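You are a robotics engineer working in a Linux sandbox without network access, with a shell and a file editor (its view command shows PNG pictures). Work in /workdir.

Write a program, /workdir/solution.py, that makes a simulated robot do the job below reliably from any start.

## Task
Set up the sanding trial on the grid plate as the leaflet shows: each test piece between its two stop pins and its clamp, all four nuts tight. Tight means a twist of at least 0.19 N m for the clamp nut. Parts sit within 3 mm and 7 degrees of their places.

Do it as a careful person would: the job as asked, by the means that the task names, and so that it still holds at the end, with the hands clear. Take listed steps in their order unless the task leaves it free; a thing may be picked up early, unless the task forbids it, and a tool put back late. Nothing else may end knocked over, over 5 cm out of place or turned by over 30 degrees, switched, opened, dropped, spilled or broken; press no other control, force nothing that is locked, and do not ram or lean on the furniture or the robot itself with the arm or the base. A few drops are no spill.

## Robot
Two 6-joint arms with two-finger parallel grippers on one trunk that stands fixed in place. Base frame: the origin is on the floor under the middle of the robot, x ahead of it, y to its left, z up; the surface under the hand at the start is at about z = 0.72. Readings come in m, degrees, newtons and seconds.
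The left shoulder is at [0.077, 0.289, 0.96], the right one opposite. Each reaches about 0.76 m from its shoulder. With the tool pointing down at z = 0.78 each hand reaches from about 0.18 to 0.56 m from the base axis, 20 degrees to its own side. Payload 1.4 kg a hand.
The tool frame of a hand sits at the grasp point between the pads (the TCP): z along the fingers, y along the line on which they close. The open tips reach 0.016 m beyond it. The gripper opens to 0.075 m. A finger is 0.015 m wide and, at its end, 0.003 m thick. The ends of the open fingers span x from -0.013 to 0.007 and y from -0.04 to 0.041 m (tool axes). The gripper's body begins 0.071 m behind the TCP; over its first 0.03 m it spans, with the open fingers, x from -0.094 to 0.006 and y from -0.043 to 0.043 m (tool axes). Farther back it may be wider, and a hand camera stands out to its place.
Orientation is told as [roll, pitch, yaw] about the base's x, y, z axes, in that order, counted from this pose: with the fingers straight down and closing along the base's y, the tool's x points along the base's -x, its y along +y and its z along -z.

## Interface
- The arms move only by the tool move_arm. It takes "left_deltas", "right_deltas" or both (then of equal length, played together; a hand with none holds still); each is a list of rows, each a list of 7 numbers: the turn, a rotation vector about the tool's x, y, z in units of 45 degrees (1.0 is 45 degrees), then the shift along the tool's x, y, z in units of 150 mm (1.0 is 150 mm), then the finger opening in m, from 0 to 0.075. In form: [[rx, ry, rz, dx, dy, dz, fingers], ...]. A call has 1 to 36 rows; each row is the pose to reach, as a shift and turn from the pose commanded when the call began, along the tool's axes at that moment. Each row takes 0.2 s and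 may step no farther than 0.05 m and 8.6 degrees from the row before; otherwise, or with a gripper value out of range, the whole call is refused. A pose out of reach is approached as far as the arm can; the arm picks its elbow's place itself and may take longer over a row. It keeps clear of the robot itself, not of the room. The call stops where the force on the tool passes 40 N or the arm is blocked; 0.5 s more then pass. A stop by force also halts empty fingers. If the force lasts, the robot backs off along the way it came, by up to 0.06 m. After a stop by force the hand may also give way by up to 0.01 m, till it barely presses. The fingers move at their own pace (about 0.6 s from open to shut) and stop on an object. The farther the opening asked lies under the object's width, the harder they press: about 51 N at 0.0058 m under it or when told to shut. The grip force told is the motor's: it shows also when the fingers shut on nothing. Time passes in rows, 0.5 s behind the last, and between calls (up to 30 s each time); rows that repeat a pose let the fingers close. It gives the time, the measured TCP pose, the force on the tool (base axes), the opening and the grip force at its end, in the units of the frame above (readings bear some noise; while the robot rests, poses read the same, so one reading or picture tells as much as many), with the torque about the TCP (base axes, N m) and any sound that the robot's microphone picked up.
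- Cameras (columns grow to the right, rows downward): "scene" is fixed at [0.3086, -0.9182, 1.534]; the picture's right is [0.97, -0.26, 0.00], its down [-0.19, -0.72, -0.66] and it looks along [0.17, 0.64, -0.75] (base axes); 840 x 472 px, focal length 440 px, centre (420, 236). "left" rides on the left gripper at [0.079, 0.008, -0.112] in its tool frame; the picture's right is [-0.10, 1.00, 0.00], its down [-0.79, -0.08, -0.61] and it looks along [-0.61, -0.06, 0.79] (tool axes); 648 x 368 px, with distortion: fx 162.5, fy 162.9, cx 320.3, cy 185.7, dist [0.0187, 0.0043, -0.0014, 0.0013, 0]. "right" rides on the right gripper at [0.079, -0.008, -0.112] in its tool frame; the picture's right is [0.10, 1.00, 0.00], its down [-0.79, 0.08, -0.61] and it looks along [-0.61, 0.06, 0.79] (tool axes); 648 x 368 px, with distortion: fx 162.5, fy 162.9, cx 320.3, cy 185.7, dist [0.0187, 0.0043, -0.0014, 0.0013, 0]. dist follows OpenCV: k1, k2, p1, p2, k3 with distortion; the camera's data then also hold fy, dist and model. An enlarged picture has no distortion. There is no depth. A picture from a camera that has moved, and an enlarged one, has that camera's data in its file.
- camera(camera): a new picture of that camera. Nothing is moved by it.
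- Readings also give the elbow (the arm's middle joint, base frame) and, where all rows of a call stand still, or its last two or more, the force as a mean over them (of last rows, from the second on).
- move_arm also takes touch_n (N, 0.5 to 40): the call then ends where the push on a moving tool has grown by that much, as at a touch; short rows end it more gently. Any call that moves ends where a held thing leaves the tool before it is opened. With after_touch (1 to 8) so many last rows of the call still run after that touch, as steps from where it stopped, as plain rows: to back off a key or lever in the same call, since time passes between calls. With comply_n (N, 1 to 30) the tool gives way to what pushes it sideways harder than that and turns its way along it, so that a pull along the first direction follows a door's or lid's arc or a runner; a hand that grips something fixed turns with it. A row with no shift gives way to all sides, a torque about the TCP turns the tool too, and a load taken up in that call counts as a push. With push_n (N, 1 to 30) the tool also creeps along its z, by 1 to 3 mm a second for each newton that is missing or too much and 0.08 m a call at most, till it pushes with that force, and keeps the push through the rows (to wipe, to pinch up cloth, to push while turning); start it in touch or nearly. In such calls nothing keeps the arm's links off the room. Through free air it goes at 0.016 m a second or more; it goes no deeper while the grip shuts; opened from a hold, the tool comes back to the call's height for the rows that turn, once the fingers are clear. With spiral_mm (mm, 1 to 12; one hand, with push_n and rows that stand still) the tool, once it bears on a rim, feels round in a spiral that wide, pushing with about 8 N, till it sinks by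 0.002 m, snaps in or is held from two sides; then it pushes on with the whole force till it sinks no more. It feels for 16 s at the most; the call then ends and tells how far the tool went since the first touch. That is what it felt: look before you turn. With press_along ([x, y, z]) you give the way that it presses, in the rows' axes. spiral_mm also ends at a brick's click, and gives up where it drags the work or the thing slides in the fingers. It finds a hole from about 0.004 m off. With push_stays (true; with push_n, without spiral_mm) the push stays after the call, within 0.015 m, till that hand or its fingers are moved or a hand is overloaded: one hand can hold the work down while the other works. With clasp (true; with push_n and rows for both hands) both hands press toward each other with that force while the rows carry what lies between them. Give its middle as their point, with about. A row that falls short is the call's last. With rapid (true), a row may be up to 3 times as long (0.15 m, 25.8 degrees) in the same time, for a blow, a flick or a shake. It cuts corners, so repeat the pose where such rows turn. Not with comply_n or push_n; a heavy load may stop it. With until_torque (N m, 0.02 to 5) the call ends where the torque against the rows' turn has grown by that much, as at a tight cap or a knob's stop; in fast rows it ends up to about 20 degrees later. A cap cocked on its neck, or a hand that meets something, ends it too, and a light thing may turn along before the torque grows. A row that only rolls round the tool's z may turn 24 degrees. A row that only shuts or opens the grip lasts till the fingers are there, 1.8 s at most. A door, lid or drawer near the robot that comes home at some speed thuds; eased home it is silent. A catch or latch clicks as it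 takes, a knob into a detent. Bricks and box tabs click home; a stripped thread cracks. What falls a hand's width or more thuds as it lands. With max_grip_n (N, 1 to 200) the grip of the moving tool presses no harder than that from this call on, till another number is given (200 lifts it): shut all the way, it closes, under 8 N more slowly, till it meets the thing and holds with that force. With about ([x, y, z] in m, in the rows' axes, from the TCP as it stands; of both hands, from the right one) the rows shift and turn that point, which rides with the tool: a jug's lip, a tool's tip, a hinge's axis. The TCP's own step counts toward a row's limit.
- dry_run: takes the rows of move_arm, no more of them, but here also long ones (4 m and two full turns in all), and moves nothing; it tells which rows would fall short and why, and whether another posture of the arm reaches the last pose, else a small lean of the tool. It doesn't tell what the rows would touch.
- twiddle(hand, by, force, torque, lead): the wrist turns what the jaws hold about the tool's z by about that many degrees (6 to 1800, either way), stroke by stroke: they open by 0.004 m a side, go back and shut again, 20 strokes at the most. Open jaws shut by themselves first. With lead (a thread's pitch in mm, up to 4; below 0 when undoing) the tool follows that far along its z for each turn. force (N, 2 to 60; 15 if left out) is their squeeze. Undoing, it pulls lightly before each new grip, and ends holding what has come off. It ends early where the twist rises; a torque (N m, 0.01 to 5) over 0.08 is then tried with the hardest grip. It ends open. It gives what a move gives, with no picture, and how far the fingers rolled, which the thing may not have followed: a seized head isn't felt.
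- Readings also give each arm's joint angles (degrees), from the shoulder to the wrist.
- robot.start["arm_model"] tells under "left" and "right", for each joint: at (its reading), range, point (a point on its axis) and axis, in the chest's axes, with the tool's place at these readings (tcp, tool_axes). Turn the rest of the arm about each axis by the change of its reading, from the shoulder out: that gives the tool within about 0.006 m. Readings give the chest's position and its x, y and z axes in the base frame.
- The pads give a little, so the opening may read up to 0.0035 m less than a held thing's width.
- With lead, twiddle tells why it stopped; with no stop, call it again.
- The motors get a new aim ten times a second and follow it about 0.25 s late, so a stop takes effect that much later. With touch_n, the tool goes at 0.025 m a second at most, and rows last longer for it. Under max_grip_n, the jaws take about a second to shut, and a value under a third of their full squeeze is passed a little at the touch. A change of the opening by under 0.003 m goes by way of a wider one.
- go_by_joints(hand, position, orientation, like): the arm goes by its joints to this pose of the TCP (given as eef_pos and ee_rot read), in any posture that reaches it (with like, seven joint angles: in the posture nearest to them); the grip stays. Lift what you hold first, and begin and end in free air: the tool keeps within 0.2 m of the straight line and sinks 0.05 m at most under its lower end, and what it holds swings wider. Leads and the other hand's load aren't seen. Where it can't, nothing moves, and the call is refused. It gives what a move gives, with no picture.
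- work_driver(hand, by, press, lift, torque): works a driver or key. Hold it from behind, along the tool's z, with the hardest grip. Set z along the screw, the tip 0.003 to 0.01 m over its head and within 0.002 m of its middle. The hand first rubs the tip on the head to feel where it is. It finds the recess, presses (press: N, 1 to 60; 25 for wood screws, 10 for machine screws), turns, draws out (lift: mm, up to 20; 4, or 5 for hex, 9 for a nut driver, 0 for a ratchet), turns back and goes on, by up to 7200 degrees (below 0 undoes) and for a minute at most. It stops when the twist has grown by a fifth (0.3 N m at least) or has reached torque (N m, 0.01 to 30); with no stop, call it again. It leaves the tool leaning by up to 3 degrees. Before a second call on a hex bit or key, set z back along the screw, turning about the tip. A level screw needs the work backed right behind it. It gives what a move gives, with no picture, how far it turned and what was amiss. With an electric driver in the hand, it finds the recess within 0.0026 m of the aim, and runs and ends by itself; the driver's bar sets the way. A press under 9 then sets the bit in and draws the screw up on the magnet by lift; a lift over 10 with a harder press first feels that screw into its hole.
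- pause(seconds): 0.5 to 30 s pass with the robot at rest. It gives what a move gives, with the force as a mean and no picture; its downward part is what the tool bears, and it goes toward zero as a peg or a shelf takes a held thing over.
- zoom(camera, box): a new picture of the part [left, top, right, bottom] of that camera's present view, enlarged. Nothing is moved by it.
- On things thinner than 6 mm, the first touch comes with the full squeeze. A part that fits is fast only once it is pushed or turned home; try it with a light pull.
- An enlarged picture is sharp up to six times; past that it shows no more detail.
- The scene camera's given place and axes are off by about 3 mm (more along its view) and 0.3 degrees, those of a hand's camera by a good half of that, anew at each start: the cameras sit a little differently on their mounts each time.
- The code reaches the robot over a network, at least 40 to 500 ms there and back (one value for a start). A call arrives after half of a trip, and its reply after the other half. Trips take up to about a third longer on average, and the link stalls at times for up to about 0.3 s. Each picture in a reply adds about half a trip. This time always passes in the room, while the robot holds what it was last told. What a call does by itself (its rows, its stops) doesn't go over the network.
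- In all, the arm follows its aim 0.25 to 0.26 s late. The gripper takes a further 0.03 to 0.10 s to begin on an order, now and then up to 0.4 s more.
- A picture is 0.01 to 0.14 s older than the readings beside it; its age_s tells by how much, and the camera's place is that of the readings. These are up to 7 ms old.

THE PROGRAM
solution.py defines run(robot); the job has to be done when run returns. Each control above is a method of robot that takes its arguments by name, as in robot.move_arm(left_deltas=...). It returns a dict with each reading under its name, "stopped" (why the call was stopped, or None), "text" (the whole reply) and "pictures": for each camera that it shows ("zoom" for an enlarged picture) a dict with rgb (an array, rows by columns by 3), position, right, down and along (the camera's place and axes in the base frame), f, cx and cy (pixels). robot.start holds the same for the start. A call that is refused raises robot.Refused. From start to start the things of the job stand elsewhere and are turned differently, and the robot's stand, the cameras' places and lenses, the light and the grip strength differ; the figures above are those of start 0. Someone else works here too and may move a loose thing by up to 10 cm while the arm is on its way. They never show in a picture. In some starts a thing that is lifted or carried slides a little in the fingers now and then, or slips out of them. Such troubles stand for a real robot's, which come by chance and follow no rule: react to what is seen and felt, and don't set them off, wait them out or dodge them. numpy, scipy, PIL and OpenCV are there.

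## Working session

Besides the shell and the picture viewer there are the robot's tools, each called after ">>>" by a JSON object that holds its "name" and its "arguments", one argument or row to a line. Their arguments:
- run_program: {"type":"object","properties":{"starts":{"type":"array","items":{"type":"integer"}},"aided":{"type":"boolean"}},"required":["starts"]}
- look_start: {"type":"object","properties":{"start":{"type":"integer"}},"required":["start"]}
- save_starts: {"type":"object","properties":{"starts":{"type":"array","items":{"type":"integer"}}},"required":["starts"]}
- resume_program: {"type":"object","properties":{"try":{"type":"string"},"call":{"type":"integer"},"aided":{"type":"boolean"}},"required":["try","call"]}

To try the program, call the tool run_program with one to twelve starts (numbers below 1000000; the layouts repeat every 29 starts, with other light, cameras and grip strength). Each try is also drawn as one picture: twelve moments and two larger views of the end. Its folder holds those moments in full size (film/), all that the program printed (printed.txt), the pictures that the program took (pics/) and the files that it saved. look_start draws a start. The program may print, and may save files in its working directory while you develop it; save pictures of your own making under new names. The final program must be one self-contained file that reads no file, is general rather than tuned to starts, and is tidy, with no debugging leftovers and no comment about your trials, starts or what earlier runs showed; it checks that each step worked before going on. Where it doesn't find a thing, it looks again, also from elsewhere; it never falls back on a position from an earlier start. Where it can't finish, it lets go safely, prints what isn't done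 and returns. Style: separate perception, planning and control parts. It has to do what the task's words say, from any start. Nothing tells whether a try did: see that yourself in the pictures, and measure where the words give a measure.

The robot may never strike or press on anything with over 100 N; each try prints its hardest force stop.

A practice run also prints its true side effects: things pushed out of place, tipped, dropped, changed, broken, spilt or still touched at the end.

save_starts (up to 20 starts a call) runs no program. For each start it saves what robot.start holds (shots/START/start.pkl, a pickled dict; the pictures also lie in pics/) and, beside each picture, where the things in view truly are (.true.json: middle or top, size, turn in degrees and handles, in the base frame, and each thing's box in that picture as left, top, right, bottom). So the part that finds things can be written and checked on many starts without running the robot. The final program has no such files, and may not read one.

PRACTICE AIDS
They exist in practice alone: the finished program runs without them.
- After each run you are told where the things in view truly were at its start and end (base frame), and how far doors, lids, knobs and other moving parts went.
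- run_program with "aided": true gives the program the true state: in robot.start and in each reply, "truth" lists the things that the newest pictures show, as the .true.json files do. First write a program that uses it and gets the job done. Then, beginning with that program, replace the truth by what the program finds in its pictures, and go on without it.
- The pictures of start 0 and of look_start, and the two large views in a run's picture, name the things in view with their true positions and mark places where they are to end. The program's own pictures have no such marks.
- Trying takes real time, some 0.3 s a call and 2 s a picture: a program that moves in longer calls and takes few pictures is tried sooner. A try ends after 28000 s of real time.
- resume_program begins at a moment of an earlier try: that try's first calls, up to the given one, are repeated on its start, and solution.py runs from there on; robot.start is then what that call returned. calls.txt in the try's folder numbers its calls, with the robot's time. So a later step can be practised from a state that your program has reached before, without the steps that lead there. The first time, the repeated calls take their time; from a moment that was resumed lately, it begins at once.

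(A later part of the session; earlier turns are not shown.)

```bash
cd /workdir && sed -n 280,523p src/6_job.py
```

```text
                if 2 * MM < height < mouth - 4 * MM:
                    height = self.sink(arm, place, -depth * MM)
            return height < mouth - 8.5 * MM

        self.fit_in(arm, place, mouth, is_in)

    def lay_against_pins(self, arm, place):
        self.bring(arm, place)
        arm.move(shifted(place, x=-9 * MM, z=24 * MM) @ arm.hold)
        aim = shifted(place, x=-0.3 * MM)
        ledge = CLAMP.size[2] * any(other.kind is CLAMP and abs((other.pose - place)[1, 3]) < PITCH for other in self.bench.placed)
        for attempt in range(5):
            if attempt:
                arm.move(shifted(arm.pose, x=-6 * MM, z=16 * MM + ledge), step=5 * MM)
                self.check_hold(arm)
            self.line_up(arm, shifted(aim, x=-1.5 * MM, z=3 * MM + ledge), 1.0 * MM)
            if ledge:
                arm.move(shifted(aim, x=2 * MM, z=ledge) @ arm.hold, step=2 * MM, touching=True)
            arm.move(shifted(aim, z=-2 * MM) @ arm.hold, step=2 * MM, touching=True)
            self.glance(arm, ())
            miss = twist_between(arm.held.pose, place, place[:3, 3])
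            dbg("      laid", tw(miss), arm.force)
            if np.linalg.norm(miss[:2] * (0.5, 1)) < 1.2 * MM + 0.15 * MM * attempt and miss[2] > -5 * MM:
                break
            aim = shifted(aim, *np.clip(0.5 * miss[:2], -1 * MM, 1 * MM))
        if miss[2] < -1 * MM:
            self.sink(arm, place, -3 * MM)
        arm.let_go(push=max(miss[0], 0) + 3 * MM)

    def measure(self, arm, kind, place, height=0.0):
        """The thing that is expected at a place, as the camera finds it there."""
        self.glance(arm, ())
        thing = Thing(kind, shifted(place, z=height), seated=kind is PIN)
        view = self.bench.clear_view(arm.look_closely(thing), thing)
        spread = (3, 3, 0.3, 0.1, 0.1, 5) if kind in PIECES else (0.5, 0.5, 3, 0.1, 0.1, 5 if kind is CLAMP else 0.01)
        seen = max((refine(view, thing, spread, reach * MM) for reach in (3, 7)), key=lambda t: t.score)
        dbg("   measured", kind.name, tw(twist_between(place, seen.pose, place[:3, 3])), round(seen.score, 2))
        return seen

    def confirm(self, arm, step, within):
        """Books a step as done if one of two looks finds its thing in place; else the thing counts as loose again."""
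        if step in self.done:
            self.bench.placed.remove(self.done.pop(step))
        for again in (False, True):
            arm = next(self.look_over(step.place[:3, 3]), arm) if again else arm
            seen = self.measure(arm, step.kind, step.place)
            x, y, z = (seen.pose - step.place)[:3, 3]
            if seen.score > 0.4 and np.linalg.norm([x, y, max(z, 0)]) < within and abs(seen.turned_from(step.place)) < 5 * DEG:
                self.book(step, seen)
                return True
        if step.kind is not PIN or seen.score < 0.55:
            self.look_for(seen)
        if seen.score >= 0.55 and not any(same_place(seen, other) for other in self.bench.of_kind(step.kind)):
            self.bench.loose.append(seen)
        return False

    def book(self, step, thing):
        self.done[step] = thing
        self.bench.placed.append(thing)

    # ---- tightening

    def turns_for(self, arm, place, hold):
        """The turns of a nut, clockwise, that make the longest stroke which the arm can follow."""
        turns = turning_range(arm, place, hold)
        for cut in (0, 2, 3, 4, 5):
            turns = turns[cut:len(turns) - cut]
            tools = [shifted(place, z=5 * MM) @ level(0, 0, 0, turn) @ hold for turn in turns[::3]]
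            if len(turns) > 9 and arm.can_reach(arm.raised(tools[0]), *tools):
                dbg("      turns", (turns[[0, -1]] + yaw_of(place @ hold)) / DEG)
                return turns
        return turns[:0]

    def stroke(self, arm, tools, twists):
        """Turns the held nut through these tool poses; tells whether it has become tight.

        The twists read so far are mostly those of the nut running free, so they tell the wrist's own friction.
        """
        def twist():
            twists.append(arm.torque[2])
            dbg("         twist", round(yaw_of(arm.pose) / DEG), arm.torque, arm.force)
            return twists[-1] - np.median(twists[:12])

        yaws = np.array([yaw_of(tool) for tool in tools])
        ahead = tools[1:]
        while ahead:
            arm.move(ahead.pop(0), touching=True)
            felt = twist()
            if felt > TIGHT_TORQUE:
                return True
            if ahead and felt < SLACK_TORQUE:
                arm.move(*ahead[::-1][::3][::-1], touching=True, until_torque=0.27)
                ahead = tools[max(np.argmin(np.abs(wrap(yaws - yaw_of(arm.pose)))), len(tools) - len(ahead)) + 1:]
                twist()
        return False

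    def set_on_stud(self, arm, place):
        """Sets the held nut on its stud and gives it a first turn."""
        mouth = STUD.size[2] - place[2, 3]
        turns = self.turns_for(arm, place, arm.hold)
        turns = turns if len(turns) else np.zeros(1)
        self.fit_in(arm, place @ level(0, 0, 0, turns[0]), mouth, lambda height: height < mouth - 1.2 * MM)
        low = shifted(place, z=arm.held.pose[2, 3] - place[2, 3] - 3 * MM)
        self.started.append(Thing(NUT, place))
        try:
            self.stroke(arm, [low @ level(0, 0, 0, turn) @ arm.hold for turn in turns], [])
        finally:
            arm.let_go(14 * MM)

    def tighten(self, place):
        """Turns the nut that is on a stud, stroke by stroke, until it is down and tight."""
        for arm, hold in ways_to_turn(self.arms, place):
            self.use(arm)
            turns = self.turns_for(arm, place, hold)
            if len(turns):
                break
        else:
            raise Trouble("no hand has room to turn the nut")
        nut, height, twists = self.started[0], 6 * MM, []
        advance = THREAD_LEAD * (turns[0] - turns[-1]) / (2 * np.pi)

        def tools(height):
            return [shifted(place, z=height) @ level(0, 0, 0, turn) @ hold for turn in turns]

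        arm.travel(tools(height)[0], grip=NUT.size[0] + 14 * MM)
        for count in range(int(16 * MM / advance)):
            seen = self.measure(arm, NUT, place, height)
            if seen.score > 0.35:
                height = max(0, height + (seen.pose[2, 3] - place[2, 3] - height) * (0.6 if count else 1))
            arm.settle(tools(height)[0], 1.2 * MM)
            arm.set_grip(0)
            if abs(arm.opening - NUT.size[0]) > 5 * MM:
                arm.set_grip(NUT.size[0] + 14 * MM)
                raise Lost(self.started.pop(), "has come off its stud")
            arm.take(nut, hold)
            try:
                tight = self.stroke(arm, tools(max(height - 2.5 * MM, -1.5 * MM)), twists)
                dbg("      stroke", tight, round(height / MM, 1), tw(twist_between(place, nut.pose, place[:3, 3]))[:5], arm.force, arm.opening)
            finally:
                arm.let_go(14 * MM)
            if tight and height < 2.5 * MM:
                return
            height = max(height - advance, 0)
            arm.move(*tools(height + 3 * MM)[::3][::-1])
        raise Trouble("the nut does not get tight")

    # ---- the steps

    def carry_out(self, step):
        if not self.started:
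            arm, place = self.fetch(step.kind, step.place)
            if step.kind is PIN:
                self.slide_home(arm, place, -PIN.corners[:, 2].min())
            elif step.kind is CLAMP:
                self.slide_home(arm, place, STUD.size[2])
            elif step.kind is NUT:
                self.set_on_stud(arm, place)
            else:
                self.lay_against_pins(arm, place)
        if step.kind is NUT:
            self.tighten(step.place)
            self.book(step, self.started.pop())
        else:
            arm.let_go()
            arm.rise()
            if not self.confirm(arm, step, min(1.9 + 0.15 * len(self.tried), 2.6) * MM):
                raise Trouble(f"the {step.kind.name} does not sit well")

    def free_hands(self):
        """Puts down on the table whatever a hand still holds, and lifts the hands clear."""
        for arm in self.arms:
            try:
                arm.rise()
            except Trouble:
                arm.let_go()
                arm.rise()
                raise
            if arm.held:
                thing = arm.held
                places = free_places(self.bench, thing, thing.pose, pose_to_leave(thing))
                costs = efforts(arm, self.bench, thing, places, [Grasp(arm.hold, arm.opening, arm.opening + 10 * MM)])[:, 0]
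                ranked = [places[k] for k in np.argsort(costs + [3 * distance(place, thing.pose) for place in places])]
                self.put_down(arm, next((place for place in ranked[:40] if arm.can_reach(
                    arm.raised(place @ arm.hold), shifted(place, x=-8 * MM, z=-8 * MM) @ arm.hold)), ranked[0]))

    def attempt(self, step):
        """Carries a step out, starting it anew when it goes wrong."""
        lost, self.tried = None, []
        for _ in range(10):
            dbg("STEP", step.kind.name, step.letter)
            try:
                self.free_hands()
                if lost:
                    self.look_for(lost)
                lost = None
                return self.carry_out(step)
            except (Trouble, self.robot.Refused) as trouble:
                dbg("!!", trouble)
                lost, reason = getattr(trouble, "thing", lost), trouble
                if isinstance(trouble, Missing):
                    break
        raise Trouble(reason)

    def inspect(self):
        """Looks again at the test pieces and the clamps that have no nut yet; tells whether all are still in place."""
        count = len(self.done)
        for letter, y, *_ in STATIONS:
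            steps = [step for step in self.steps if step in self.done and step.letter == letter and step.kind is not PIN]
            arm = next(self.look_over(np.array([STUD_X + 0.06, y, 0])), None)
            for step in steps[:1 if steps[-1].kind is NUT else 2] if arm else ():
                self.confirm(arm, step, 2.7 * MM)
                if step not in self.done: dbg("!! inspection", step.kind.name, step.letter)
        return len(self.done) == count

    def get_ready(self):
        for arm, kinds in ((self.left, PIECES), (self.right, (PIN, CLAMP, NUT))):
            self.prepare(arm)
            if arm.ready:
                self.arms.insert(0, arm)
                self.survey(arm, lambda: all(len(self.bench.of_kind(kind)) >= self.wanted(kind) for kind in kinds), 3)
        if not self.arms:
            raise Trouble("the grid plate was not found")

    def do(self):
        self.get_ready()
        for left_out in ((CLAMP, NUT), (NUT,), ()):
            for _ in range(3):
                for step in self.steps:
                    if step not in self.done and step.kind not in left_out:
                        self.attempt(step)
                if self.inspect() or not left_out:
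                    break


def run(robot):
    job = Job(robot)
    for part in (job.do, job.free_hands, lambda: job.use(None)):
        try:
            part()
        except (Trouble, robot.Refused) as trouble:
            print("Stopped:", trouble)
    for step in job.steps:
        if step not in job.done:
            print(f"Not done: {step.kind.name} at {step.letter}")
```

```bash
cd /workdir && cat dev/seg.sh dev/show.py dev/pics.py dev/expdrop.py dev/recorder.py; ls dev runs | head -120
```

```text
seg () 
{ 
    awk -v a=$2 -v b=$3 '{n=substr($1,2)+0} n>=a && n<=b' runs/$1/dbg.txt | grep -vE "${4:-move miss|plate |knows}" | sed 's/  */ /g' | cut -c1-150
}
seg "$@"
"""show.py RUN call call ... : replays a try with its own source and draws the fits made on these pictures."""
import sys; sys.path.insert(0,'/workdir/dev')
from replay import *
import io, contextlib
def collect(folder, want, current="current" in sys.argv):
    m = program() if current else program(source=folder + "/solution.py")
    got = {}; m.DEBUG["out"] = open("/tmp/show.txt", "w")
    look, refine = m.Arm.look, m.refine
    def look2(self, *a, **k):
        v = look(self, *a, **k); v.n = m.DEBUG["n"]
        if want(v.n): got[v.n] = {"view": v, "fits": [], "tool": self.pose, "opening": self.opening, "arm": self}
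        return v
    def refine2(view, thing, *a, **k):
        r = refine(view, thing, *a, **k)
        if getattr(view, "n", None) in got: got[view.n]["fits"].append((view, m.Thing(thing.kind, thing.pose.copy()), m.Thing(r.kind, r.pose.copy(), r.score)))
        return r
    m.Arm.look, m.refine = look2, refine2
    return m, got
if __name__ == "__main__":
    folder = sorted(glob.glob("/workdir/runs/" + sys.argv[1] + "*"))[0]; calls = [int(a) for a in sys.argv[2:] if a.isdigit()]
    m, got = collect(folder, lambda n: n in calls)
    with contextlib.redirect_stdout(io.StringIO()):
        try: m._run(Replay(folder, m.DEBUG, stop=max(calls)))
        except (End, m.Trouble) as e: pass
    ims = []
    for n in calls:
        if n not in got: print("no picture at", n); continue
        g = got[n]; v = g["view"]; im = draw(v, [], gamma=.65)
        if "raw" not in sys.argv:
            hid = g["fits"][-1][0].hidden if len(g["fits"]) == 1 else v.hidden
            cv2.drawContours(im, cv2.findContours(hid, cv2.RETR_LIST, cv2.CHAIN_APPROX_NONE)[0], -1, (0, 200, 255), 1)
            for vv, a, b in g["fits"]:
                draw(vv, a.solids, im, colour=(255, 255, 0)); draw(vv, b.solids, im, colour=(255, 0, 255) if b.score > .55 else (255, 0, 0))
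        if "studs" in sys.argv: draw(v, [t.solids[0] for t in m.Bench().studs], im, colour=(0, 255, 0))
        cv2.putText(im, str(n) + (" %.2f" % g["fits"][0][2].score if len(g["fits"]) == 1 else ""), (5, 20), 0, 0.7, (255, 255, 0), 2); ims.append(im)
    sheet(ims, 2 if len(ims) > 1 else 1, "show")
"""pics.py RUN:call ... : the raw pictures of recorded calls on one sheet."""
import sys; sys.path.insert(0,'/workdir/dev')
from replay import *
ims = []
for a in sys.argv[1:]:
    run, calls = a.split(':'); calls = [int(c) for c in calls.split(',')]
    it = records(sorted(glob.glob(f'/workdir/runs/{run}*'))[0] + '/calls.pkl'); next(it)
    for n, (name, kw, r) in enumerate(it, 1):
        if n in calls:
            im = list(unpack(r)['pictures'].values())[0]['rgb'].copy()
            cv2.putText(im, f'{run[-7:]}:{n}', (5, 20), 0, 0.6, (255, 255, 0), 2); ims.append(im)
        if n >= max(calls): break
sheet(ims, 2, 'show')

# ---- experiment: drops every thing once
import os as _os
DROP = dict(rng=np.random.default_rng(int(_os.getcwd().split("start")[-1]) + int(_os.getcwd().split("/")[-1][:3])), step=None, left=0)
_carry, _bring, _attempt0 = Job.carry_out, Job.bring, Job.attempt
def _attempt3(self, step):
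    DROP["left"] = DROP["rng"].random() < (0.12 if step.kind in (PIN, NUT) else 1)
    try: _attempt0(self, step)
    except Trouble as t:
        dbg("!! GAVE UP", t); self.book(step, Thing(step.kind, step.place, seated=step.kind is PIN)); self.started.clear()
Job.attempt = _attempt3
def _bring2(self, arm, place):
    if DROP["left"]:
        DROP["left"] = 0; rng = DROP["rng"]
        share = 1 - 0.6 * rng.random() ** 1.5
        a, b = arm.pose, arm.raised(place @ arm.hold)
        goal = nudge(twist_between(a, b, a[:3, 3]) * share, a[:3, 3]) @ a
        goal = shifted(goal, *rng.normal(size=2) * 0.008)
        if share and arm.is_easy(goal): arm.move(goal)
        thing, arm.held = arm.held, None; arm.calibration.load = 0
        arm.set_grip(min(OPEN, arm.opening + 0.012)); self.robot.pause(seconds=1.5)
        r = self.robot.camera(camera=arm.side)
        dbg("!! DROP", thing.kind.name, round(share, 2), pp(thing.pose))
        name = {PIN: "stop pin", NUT: "clamp nut", CLAMP: "side clamp"}.get(thing.kind, thing.kind.name)
        T = r.get("truth") or []
        for t in T if isinstance(T, list) else T["things"]:
            if t["name"] == name: dbg("   truth", apply(inv(arm.calibration.plate), t["centre"]) / MM, {k: v for k, v in t.items() if k in ("size", "yaw", "tilt")})
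        raise Lost(thing, "was dropped")
    return _bring(self, arm, place)
Job.bring = _bring2
Job.tighten = lambda self, place: None

# ---- development harness (not part of the final program)
import pickle as _pickle, sys as _sys, traceback as _tb, time as _time
DEBUG = {"log": [], "t": 0.0, "out": _sys.stdout, "n": 0, "snap": None}
RESUME = None
def _pack(o):
    if isinstance(o, dict):
        return {k: (("png", cv2.imencode(".png", v)[1].tobytes()) if k == "rgb" else _pack(v)) for k, v in o.items()}
    return o
class _Pickler(_pickle.Pickler):
    def persistent_id(self, o):
        if isinstance(o, type) and globals().get(o.__name__) is o and o.__module__ == Kind.__module__: return ("class", o.__name__)
        if isinstance(o, Kind): return ("kind", o.name)
        if type(o).__name__ in ("Recorder", "Replay"): return ("robot", None)
class _Unpickler(_pickle.Unpickler):
    def persistent_load(self, key):
        if key[0] == "class": return globals()[key[1]]
        if key[0] == "kind": return [k for k in globals().values() if isinstance(k, Kind) and k.name == key[1]][0]
        return DEBUG["robot"]
_attempt, _init = Job.attempt, Job.__init__
def _attempt2(self, step, *a):
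    if DEBUG["snap"]:
        for arm in self.arms: arm.wide.log = arm.wide.log[:1, :1]
        with open(f"{DEBUG['snap']}/snap_{DEBUG['n']}.pkl", "wb") as f: _Pickler(f).dump(self.__dict__)
    return _attempt(self, step, *a)
Job.attempt = _attempt2
def _init2(self, robot):
    if not RESUME: return _init(self, robot)
    DEBUG["robot"] = robot; DEBUG["n"] = robot.n = RESUME[1]
    self.__dict__.update(_Unpickler(open(f"{RESUME[0]}/snap_{RESUME[1]}.pkl", "rb")).load())
    Job.get_ready = lambda self: None
    for k, v in Bench().__dict__.items(): self.bench.__dict__.setdefault(k, v)
Job.__init__ = _init2
class Recorder:
    def __init__(self, robot):
        self._robot, self.start, self.Refused = robot, robot.start, robot.Refused
        self._f = open("calls.pkl", "wb"); _pickle.dump(_pack(dict(self.start)), self._f); self.n = 0
    def __getattr__(self, name):
        def call(**kw):
            self.n += 1; DEBUG["n"] = self.n
            try: r = getattr(self._robot, name)(**kw)
            except self.Refused as e:
                _pickle.dump((name, kw, str(e)), self._f); self._f.flush(); dbg("REFUSED", name, e); raise
            DEBUG["t"] = r.get("time_s", DEBUG["t"]); DEBUG["last"] = r
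            _pickle.dump((name, kw, _pack(dict(r))), self._f); self._f.flush()
            extra = [l for l in r["text"].split("\n") if name not in ("zoom", "camera") and not any(l.startswith(p) for p in ("left_", "right_", "chest", "time_s", "left joints allow", "right joints allow", "every row is in"))]
            if extra or r["stopped"]: dbg("        >>", name, extra or r["stopped"])
            return r
        return call
def dbg(*a, quiet=None):
    if quiet: DEBUG["quiet"] = quiet; return
    with np.printoptions(precision=2, suppress=True, linewidth=200):
        print(f"#{DEBUG.get('n', 0)} {DEBUG['t']:.0f}s", *a, file=DEBUG["out"], flush=True)
def tw(t): return np.asarray(t)[:6] * [1e3, 1e3, 1e3, 1 / DEG, 1 / DEG, 1 / DEG]
def pp(T): return np.r_[T[:3, 3] * 1e3, np.round(rotvec(T) / DEG, 1)]
_run = run
def run(robot):
    DEBUG["out"] = open("dbg.txt", "w"); DEBUG["snap"] = "."
    try: _run(Recorder(robot))
    except Exception as e:
        dbg(_tb.format_exc()); print("CRASH", repr(e))
dev:
cm1.py
cm2.py
cm3.py
cm_029_start13.pkl
cm_029_start14.pkl
cm_029_start3.pkl
cm_029_start5.pkl
cm_029_start6.pkl
cmd.py
edit.py
ev_022_start12.pkl
ev_022_start3.pkl
ev_022_start7.pkl
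ev_025.pkl
evcheck.py
exp1.py
exp10.py
exp11.py
exp2.py
exp3.py
exp4.py
exp5.py
exp6.py
exp7.py
exp8.py
exp9.py
expdrop.py
extract.py
fits.pkl
grey_033_start0.pkl
grey_033_start9.pkl
grey_034_start1.pkl
grey_034_start10.pkl
grey_034_start11.pkl
grey_035_start0.pkl
grey_035_start13.pkl
grey_035_start8.pkl
greytest.py
k1.py
k2.py
k3.py
loss_033_start0.pkl
loss_033_start9.pkl
loss_034_start1.pkl
loss_034_start10.pkl
loss_034_start11.pkl
loss_035_start0.pkl
loss_035_start13.pkl
loss_035_start8.pkl
losses.py
m1.py
m10.py
m11.py
m12.py
m2.py
m3.py
m4.py
m5.py
m6.py
m7.py
m8.py
m9.py
maptest.py
moves.py
mv1.py
mv_029_start13.pkl
mv_029_start14.pkl
mv_029_start3.pkl
mv_029_start5.pkl
mv_029_start6.pkl
pics.py
plantest.py
platetest.py
plot.py
proto.py
recorder.py
refit.py
replay.py
searchtest.py
seg.sh
show.py
snap.py
solution_035.py
stats.py
sum.sh
tune.py
util.py
v1.py
v2.py
v3.py
v4.py
v5.py

runs:
001_start0
003_start12
004_start12
005_start12
006_start0
006_start12
006_start4
007_start0
008_start12
009_start12
009_start3
010_start12
011_start12
012_start12
013_start12
014_start12
015_start12
016_start12
017_start12
018_start3
019_start3
020_start3
021_start3
022_start12
022_start3
```

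```bash
cd /workdir && bash dev/seg.sh runs/036_start9 690 830 'move miss|plate|settle' | cut -c1-190 | head -120
```

```text
awk: fatal: cannot open file `runs/runs/036_start9/dbg.txt' for reading: No such file or directory
```

```bash
cd /workdir && bash dev/seg.sh 036_start9 690 830 'move miss|plate |settle|knows|line up' | head -110; python3 dev/pics.py 036_start9:704,717,720,805,810,996
```

```text
#695 851s search clamp [-79. 30. 5.] 0 0.7 [-78. 28. 12.] 39 0.91
#695 851s leg right [-155.76 47.81 -7.52 22.8 -37.5 -91.4 ] cost 23.5 tilts [-10, -10] yaws 118 -2 width 48 62
#700 864s spot [-0.83 0.44 -1.28 0.01 1.65 -0.29] 0.84 z 6.5
#702 865s spot [ 0.01 0.22 0.21 0.3 -0.38 -0.21] 0.79 z 6.7
#704 867s spot [ -0.03 0.85 -1.28 -10.98 -2.46 0.54] 0.56 z 5.1
#705 868s closed 0.049 [-1.3 -1.4 2.6]
#706 868s hold [ 0.14 0.65 0.23 -0.5 1.17 -0.6 ] 0.6
#706 868s hold2 [ 0.03 0.61 0.39 -0.52 1.32 -0.47] 0.7
#707 871s lifted 0.049 [-0.7 -1.1 -2.1]
#708 874s >> move_arm ['stopped in row 14 (right hand): the held thing left the tool; the commanded pose is now the measured one']
#709 876s !! the clamp slipped out of the fingers
#709 876s STEP clamp B
#715 885s search clamp [-180. 51. -11.] 0 0.41 [-183. 42. 1.] 90 0.86
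#715 885s leg right [-150.93 58.44 -5.92 1. -58. -158.6 ] cost 23.2 tilts [-30, 20] yaws 67 97 width 50 64
#720 896s spot [ 0.23 0.25 3.13 1.92 -0.23 0.67] 0.45 z 2.9
#720 896s !! the clamp is not where it was seen
#720 896s STEP clamp B
#720 896s leg right final cost 1.4 tilts [10, 10] yaws 14 0 width 31 45
#725 900s spot [ 1. 0.24 -1.39 0.04 0.33 -0.04] 0.85 z -17.4
#727 902s spot [-0.49 -0.28 0.32 -0.05 0.3 0.06] 0.77 z -17.0
#729 904s spot [-0.7 -0.36 0.76 -0.08 0.19 -0.08] 0.74 z -16.2
#730 905s closed 0.0304 [0.1 0.1 1.9]
#731 905s hold [-0.24 0.05 -0.78 -0.32 -0.2 -0.32] 0.76
#732 908s lifted 0.0304 [ 0.4 -0.9 -2.2]
#735 912s hold [-0.06 0.12 0.12 -0.19 -0.17 -0.13] 0.79
#744 919s sink 12 [ 0.11 -0.59 11.93 -0.21 0.19 -0.15] [-0.4 0.3 0.4]
#745 922s sink -3 [-0.1 -0.15 -0.11 -0.11 0.19 -0.19] [-2.1 -1. 3.1]
#750 926s measured clamp [ 0.62 -0.32 -0.56 0.09 0.24 -0.86] 0.82
#750 926s STEP clamp C
#750 926s leg right final cost 0.1 tilts [0, 0] yaws -8 0 width 31 45
#755 930s spot [-0.58 -0.08 0.98 0.19 -0.17 0.19] 0.86 z -15.0
#757 931s spot [ 2.8 1.16 -2.76 0.12 0.17 0.12] 0.82 z -17.8
#759 933s spot [-0.69 -1.37 0.54 0.09 0.09 -0.22] 0.82 z -17.2
#760 934s closed 0.0317 [ 0.6 -0.6 0.4]
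#761 934s hold [ 0.61 0.33 -0.74 -1.5 1.11 -1.68] 0.78
#762 938s lifted 0.0317 [ 0.4 0.1 -1.6]
#766 943s !! DROP clamp 0.65 [ -65.32 -153.06 41.31 0.9 0.3 -2.4 ]
#766 943s truth [-67.46 140.94 10.15] {'size': [0.036, 0.049, 0.01], 'yaw': -90.0, 'tilt': 0}
#766 943s truth [-67.95 44.94 10.01] {'size': [0.036, 0.049, 0.01], 'yaw': -91.0, 'tilt': 0}
#766 943s truth [-182.87 40.55 2.26] {'size': [0.036, 0.049, 0.01], 'yaw': -22.0, 'tilt': 90}
#766 943s truth [ -60.37 -158.14 33.84] {'size': [0.036, 0.049, 0.01], 'yaw': -93.0, 'tilt': 12}
#766 943s !! the clamp was dropped
#766 943s STEP clamp C
#772 953s search clamp [ -54. -165. 5.] 0 0.38 [ -60. -156. 29.] 23 0.86
#778 968s search clamp [-188. 55. -11.] 0 0.55 [-177. 16. 26.] 38 0.72
#784 985s search clamp [-182. 53. -11.] 0 0.42 [-183. 42. -1.] 90 0.87
#784 985s leg right [-165.48 -104.18 -8.79 -8.5 -21.6 25. ] cost 21.0 tilts [-10, -10] yaws -2 28 width 37 51
#789 992s spot [-0.97 -0.6 6.37 6.86 1.08 1.39] 0.67 z 28.2
#791 993s spot [-0.15 0.33 1.12 9.95 -0.25 2.63] 0.6 z 29.4
#793 995s spot [ 0.84 0.34 -7.23 -1.11 6.75 0.66] 0.88 z 23.0
#794 996s closed 0.0 [-0.9 0.9 0.5]
#795 998s !! the clamp was missed by the fingers
#795 998s STEP clamp C
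#802 1009s search clamp [ -73. -120. 5.] 0 0.89 [ -73. -120. 6.] 4 0.9
#802 1009s leg right [-151.52 63.66 -5.69 -5.5 60.7 -167.3 ] cost 27.0 tilts [10, -40] yaws 66 96 width 49 63
#803 1009s >> dry_run ["right hand would fall short: row 23 (row 23: the arm would meet the robot's body; short by 0.023 m and 0.0 degrees; no clear p
#804 1018s leg left [-151.52 43.66 -5.69 -5.5 60.7 -167.3 ] cost 29.3 tilts [0, 50] yaws -114 -84 width 49 63
#805 1018s >> dry_run ["left hand would fall short: row 29 (row 29: the arm would meet the robot's body; short by 0.032 m and 0.0 degrees; no clear po
#805 1018s leg right [-161.07 -49.18 -5.69 -34.3 -24.2 59.4 ] cost 29.5 tilts [-10, -10] yaws -24 -114 width 10 24
#810 1022s spot [-1.98 0.16 3.09 2.63 4.82 1.8 ] 0.53 z 0.6
#810 1022s !! the clamp is not where it was seen
#810 1022s STEP clamp C
#810 1022s leg right [ -87.66 -235.57 -16. 0. 0. -30. ] cost 6.9 tilts [20, 20] yaws -11 -30 width 36 50
#815 1025s spot [-0.03 0.31 -1.22 0.08 0.31 0.06] 0.72 z -1.1
#817 1027s spot [-0.45 0.06 0.56 0.05 0.29 0.06] 0.76 z -0.5
#819 1028s spot [-0.08 -0.18 0.43 0.02 0.16 -0.09] 0.73 z -0.1
#820 1030s closed 0.0347 [-0.5 -0.8 1.4]
#821 1030s hold [ 0.49 -0.44 -0.45 -0.35 0.05 -0.87] 0.71
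#822 1033s lifted 0.0347 [ 0.2 -0.4 -1.5]
#825 1034s hold [-0.28 0.43 0.66 -1.67 -0.32 -0.59] 0.75
#827 1039s sink -4 [ 0.58 -0.13 -0.43 0.23 -0.25 -0.02] [-1.1 1.2 5.6]
#830 1043s leg right final cost 1.5 tilts [0, 0] yaws -30 0 width 31 45Traceback (most recent call last):
  File "/workdir/dev/pics.py", line 10, in <module>
    im = list(unpack(r)['pictures'].values())[0]['rgb'].copy()
         ~~~~~~~~~~~~~~~~~~~~~~~~~~~~~~~~~~~~^^^
IndexError: list index out of range
```

View /workdir/pics/show.png

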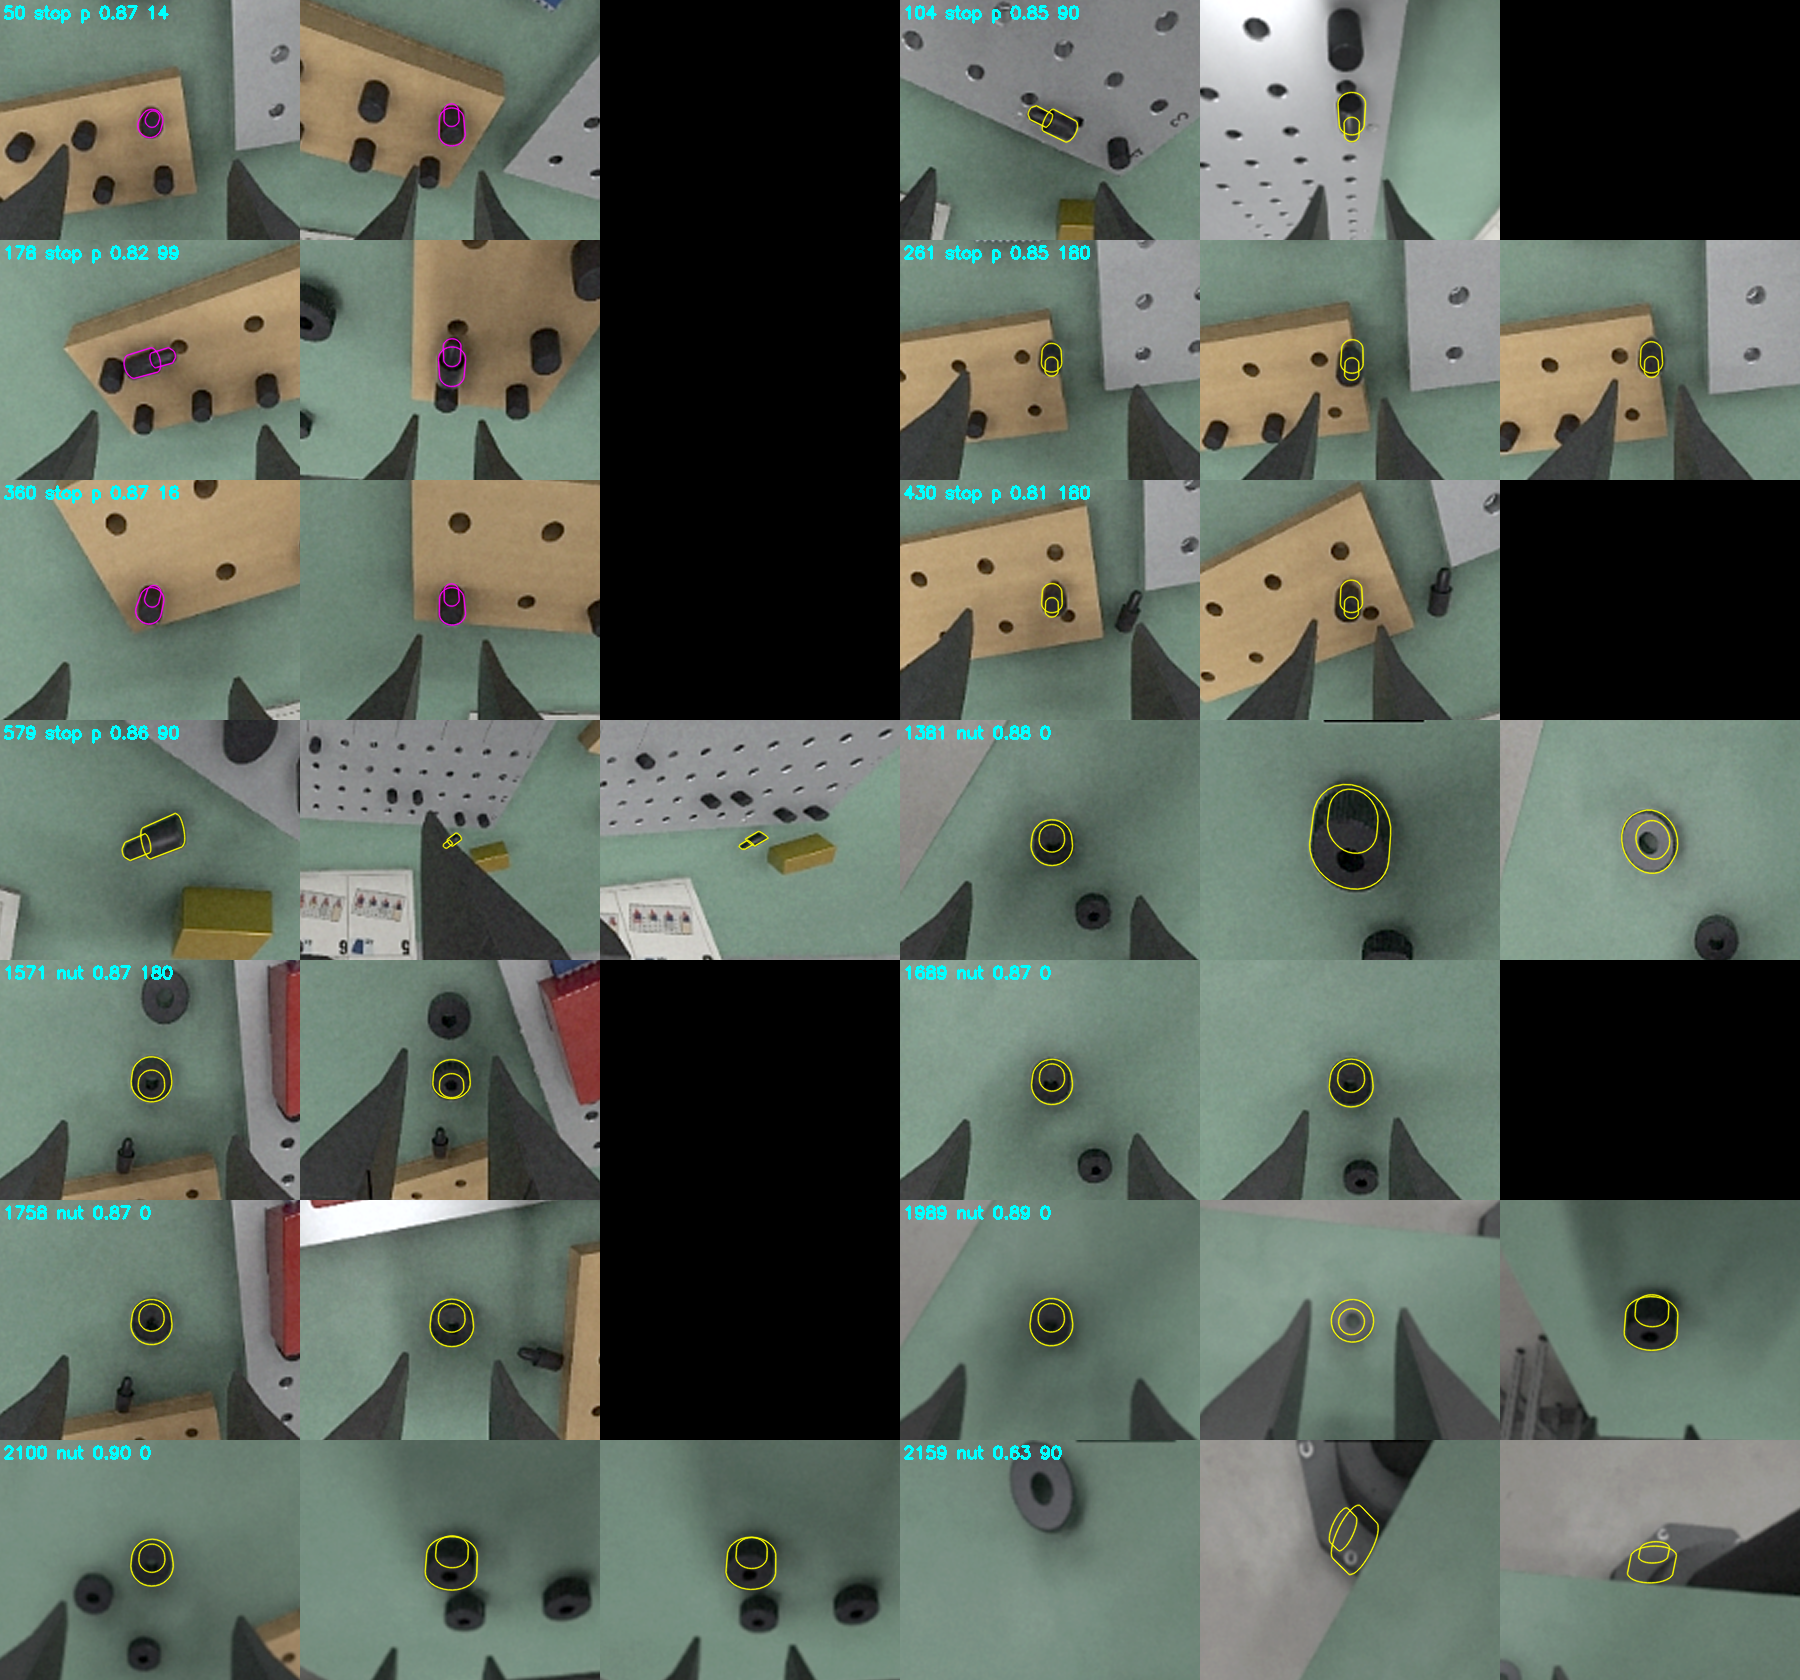

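```bash
cd /workdir && python3 dev/pics.py 036_start9:700,704,720,789,793,810,996 && echo ok
```

```text
ok
```

View /workdir/pics/show.png

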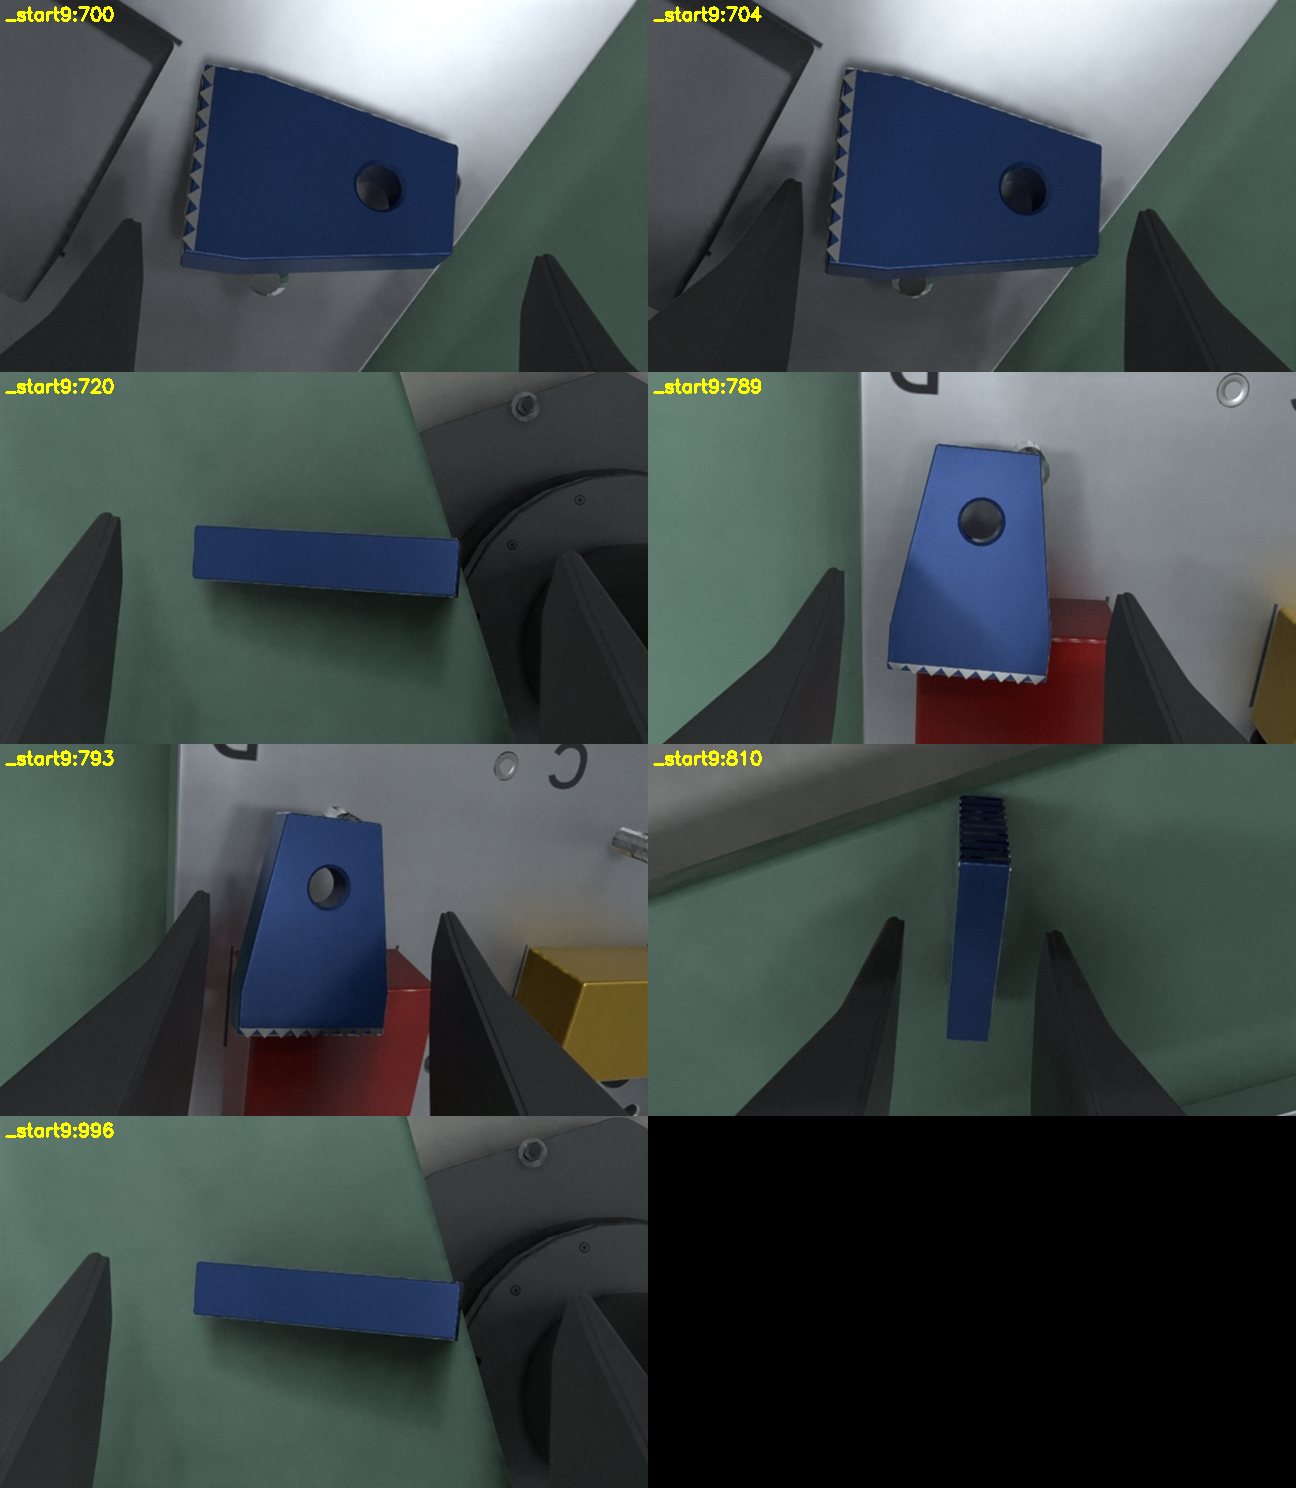

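```bash
cd /workdir && bash dev/seg.sh 036_start4 905 1130 'move miss|plate |settle|knows|line up' | head -90
```

```text
#905 1121s spot [ 1.98 0.15 -1.77 0.08 0.08 -0.15] 0.76 z -17.8
#908 1124s spot [-0.05 -0.07 0.23 -0.01 0.14 -0.08] 0.75 z -17.5
#909 1126s closed 0.0312 [ 0.6 -2. -0.2]
#910 1126s hold [ 0.9 0.38 -0.04 -1.65 1.1 -1.69] 0.73
#911 1129s lifted 0.0312 [-0.1 0.2 -2.4]
#915 1136s !! DROP clamp 0.97 [-74.63 -59.97 40.09 0.3 0.4 0.5 ]
#915 1136s truth [-54.01 147.02 9.99] {'size': [0.036, 0.049, 0.01], 'yaw': 88.0, 'tilt': 180}
#915 1136s truth [-51.69 -77.96 20.18] {'size': [0.036, 0.049, 0.01], 'yaw': -36.0, 'tilt': 90}
#915 1136s truth [-52.92 51.03 10.07] {'size': [0.036, 0.049, 0.01], 'yaw': -91.0, 'tilt': 0}
#915 1136s truth [ -26.91 -357.72 -5.09] {'size': [0.036, 0.049, 0.01], 'yaw': -76.0, 'tilt': 0}
#915 1136s !! the clamp was dropped
#915 1136s STEP clamp C
#921 1146s search clamp [-67. -89. 5.] 0 0.21 [-67. -80. 14.] 83 0.62
#921 1146s leg right final cost 1.5 tilts [10, 10] yaws 14 0 width 31 45
#926 1154s spot [ 1.82 0.62 -2.08 0.05 0.22 -0.28] 0.7 z -18.1
#928 1156s spot [ 0.66 0.14 0.22 -0.08 0.32 0.05] 0.78 z -17.8
#930 1158s spot [-0.44 -0.23 -0.04 -0.09 0.19 -0.03] 0.77 z -17.8
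#931 1160s closed 0.0312 [ 1.8 -2.6 0.1]
#932 1160s hold [ 0.96 0.6 -0.4 -3.1 -0.04 -1.5 ] 0.78
#933 1163s lifted 0.0312 [ 0.9 -2.1 -1.3]
#936 1166s hold [ 0.59 -0.19 -2.14 -0.29 -1.49 0.37] 0.66
#943 1173s sink 12 [ 0.31 0.63 13.18 -0.01 0.18 -0.38] [-1.3 -0.9 0.8]
#944 1176s sink -3 [ 0.42 0.74 1.5 -0.13 0.47 -0.49] [-2.5 -0.2 6.2]
#949 1180s measured clamp [ 0.7 0.05 -1.16 0.12 -0.22 -2.02] 0.94
#949 1180s STEP clamp D
#961 1199s search clamp [-59. -85. 5.] 0 0.39 [-64. -90. 17.] 73 0.77
#967 1211s search clamp [-63. -74. 5.] 0 0.31 [-67. -79. 16.] 66 0.68
#967 1211s leg right [-165.33 -127.25 -7.14 -36.8 -16.8 29.5 ] cost 23.2 tilts [10, -16] yaws -110 -50 width 51 65
#972 1219s spot [ -2.76 -6.27 -2.83 -21.55 8.32 -6.35] 0.41 z 11.3
#972 1219s !! the clamp is not where it was seen
#972 1219s STEP clamp D
#984 1239s search clamp [-52. -90. 5.] 0 0.4 [-71. -82. 29.] 79 0.76
#990 1251s search clamp [-61. -76. 5.] 0 0.35 [-67. -79. 16.] 64 0.69
#990 1251s leg right [-160.83 -128.97 -7.03 -32.2 -26.8 59.3 ] cost 24.0 tilts [0, -24] yaws -109 -19 width 51 65
#995 1259s spot [-2.02 -1.86 -2.55 0.97 1.61 -2.01] 0.24 z 10.3
#995 1259s !! the clamp is not where it was seen
#995 1259s STEP clamp D
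#1007 1280s search clamp [-52. -90. 5.] 0 0.46 [-70. -83. 27.] 80 0.76
#1013 1292s search clamp [-63. -83. 5.] 0 0.29 [-67. -79. 16.] 67 0.69
#1013 1292s leg right [ -74.7 -232.74 -7.15 -22.3 48.5 -141.2 ] cost 24.1 tilts [10, 37] yaws 70 -50 width 51 65
#1018 1302s spot [-1.08 -1.56 0.14 -1.3 7.12 6.71] 0.39 z 14.1
#1018 1302s !! the clamp is not where it was seen
#1018 1302s STEP clamp D
#1030 1322s search clamp [-61. -84. 5.] 0 0.4 [-72. -83. 26.] 74 0.77
#1036 1334s search clamp [-63. -63. 5.] 0 0.31 [-67. -79. 16.] 64 0.7
#1036 1334s leg right [-168.08 -183.63 -7.25 -39.1 -8.3 0.5 ] cost 24.9 tilts [-10, -34] yaws -108 -78 width 52 66
#1041 1342s spot [-0.49 -0.25 1.74 -1.48 3.41 -1.44] 0.22 z 14.6
#1041 1342s !! the clamp is not where it was seen
#1041 1342s STEP clamp D
#1053 1363s search clamp [-62. -84. 5.] 0 0.41 [-75. -79. 32.] 74 0.77
#1059 1375s search clamp [-62. -75. 5.] 0 0.35 [-68. -79. 16.] 67 0.7
#1059 1375s leg right [-152.66 -145.2 -7.15 -16.5 -45.4 115.9 ] cost 25.2 tilts [20, -7] yaws -109 41 width 51 65
#1064 1382s spot [ -2.55 -6.63 -2.87 -20.97 7.98 -7.73] 0.61 z 11.6
#1066 1385s spot [-0.23 -0.12 0.8 -0.76 0.25 -0.5 ] 0.74 z 12.5
#1071 1390s spot [ -2.72 -18.45 -2.31 6.11 -4. 16.04] 0.61 z 9.3
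#1072 1392s closed 0.0498 [-2.3 -0.2 0.2]
#1073 1392s hold [ 3.85 0.36 -0.93 -5.52 -0.82 -3.68] 0.38
#1073 1392s hold2 [2.96 0.46 1.98 5.93 1.79 0.14] 0.55
#1074 1394s >> move_arm ['right hand out of reach, approached as far as the arm can: row 2 (row 2: joint 6 at its end (1 is at the shoulder); short by
#1074 1394s !! the right arm fell short
#1074 1394s STEP clamp D
#1080 1402s !! DROP clamp 0.89 [-151.94 -124.7 49.4 -43.9 -6.9 2.9 ]
#1080 1402s truth [-53.63 146.11 9.9 ] {'size': [0.036, 0.049, 0.01], 'yaw': 88.0, 'tilt': 180}
#1080 1402s truth [-166.72 -154.86 -8.45] {'size': [0.036, 0.049, 0.01], 'yaw': -119.0, 'tilt': 0}
#1080 1402s truth [-52.83 50.12 10. ] {'size': [0.036, 0.049, 0.01], 'yaw': -91.0, 'tilt': 0}
#1080 1402s truth [-52.02 -45.88 10.1 ] {'size': [0.036, 0.049, 0.01], 'yaw': -92.0, 'tilt': 0}
#1080 1402s !! the clamp was dropped
#1080 1402s STEP clamp D
#1086 1414s search clamp [-185. -155. -11.] 0 0.9 [-185. -155. -10.] 6 0.9
#1086 1414s leg right [-160. -151.15 -16. -0. -0. -90. ] cost 4.4 tilts [-30, -30] yaws -30 -90 width 31 45
#1091 1423s spot [-0.09 0.03 -2.29 0.03 0.01 0.19] 0.87 z -18.3
#1093 1425s spot [ 1.01 -0.69 0.88 0.06 0.02 0.13] 0.89 z -17.4
#1095 1427s spot [ 0.11 0.19 -0.36 0.08 -0.02 0.09] 0.9 z -17.7
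#1096 1428s closed 0.0342 [-0.3 0. 2.4]
#1097 1428s hold [ 1.02 0.09 -0.51 -0.64 1.83 0.16] 0.85
#1098 1432s lifted 0.0342 [ 0.1 0.3 -1. ]
#1101 1435s hold [ 0.09 -0.02 -0.1 0.29 0.33 -0.01] 0.93
#1103 1440s sink -4 [ 0.62 1.45 -0.43 0.44 0.06 -0.21] [-1.6 2.3 3.2]
#1106 1444s leg right final cost 0.2 tilts [0, 0] yaws -90 0 width 31 45
#1111 1446s spot [-0.37 -0.72 0.39 -0.17 -0.18 0.73] 0.79 z -15.6
#1113 1449s spot [ 0.32 -1.23 -1.4 0.01 -0.03 -0.06] 0.72 z -17.0
#1115 1450s spot [ 0.13 -0.53 -0.55 0.09 -0.02 -0.04] 0.71 z -17.5
#1116 1452s closed 0.0315 [-1.1 0.9 0.4]
#1117 1452s hold [ 1.13 0.37 -0.25 -1.26 0.13 -1.3 ] 0.76
#1118 1456s lifted 0.0315 [ 0.2 -0.1 -1.8]
#1121 1459s hold [ 0.22 0.18 -0.53 -0.31 1.24 -0.34] 0.75
#1130 1467s sink 12 [ 0.64 0.28 12.58 0.17 -0.52 0.01] [-0.4 -0.7 0.2]
```

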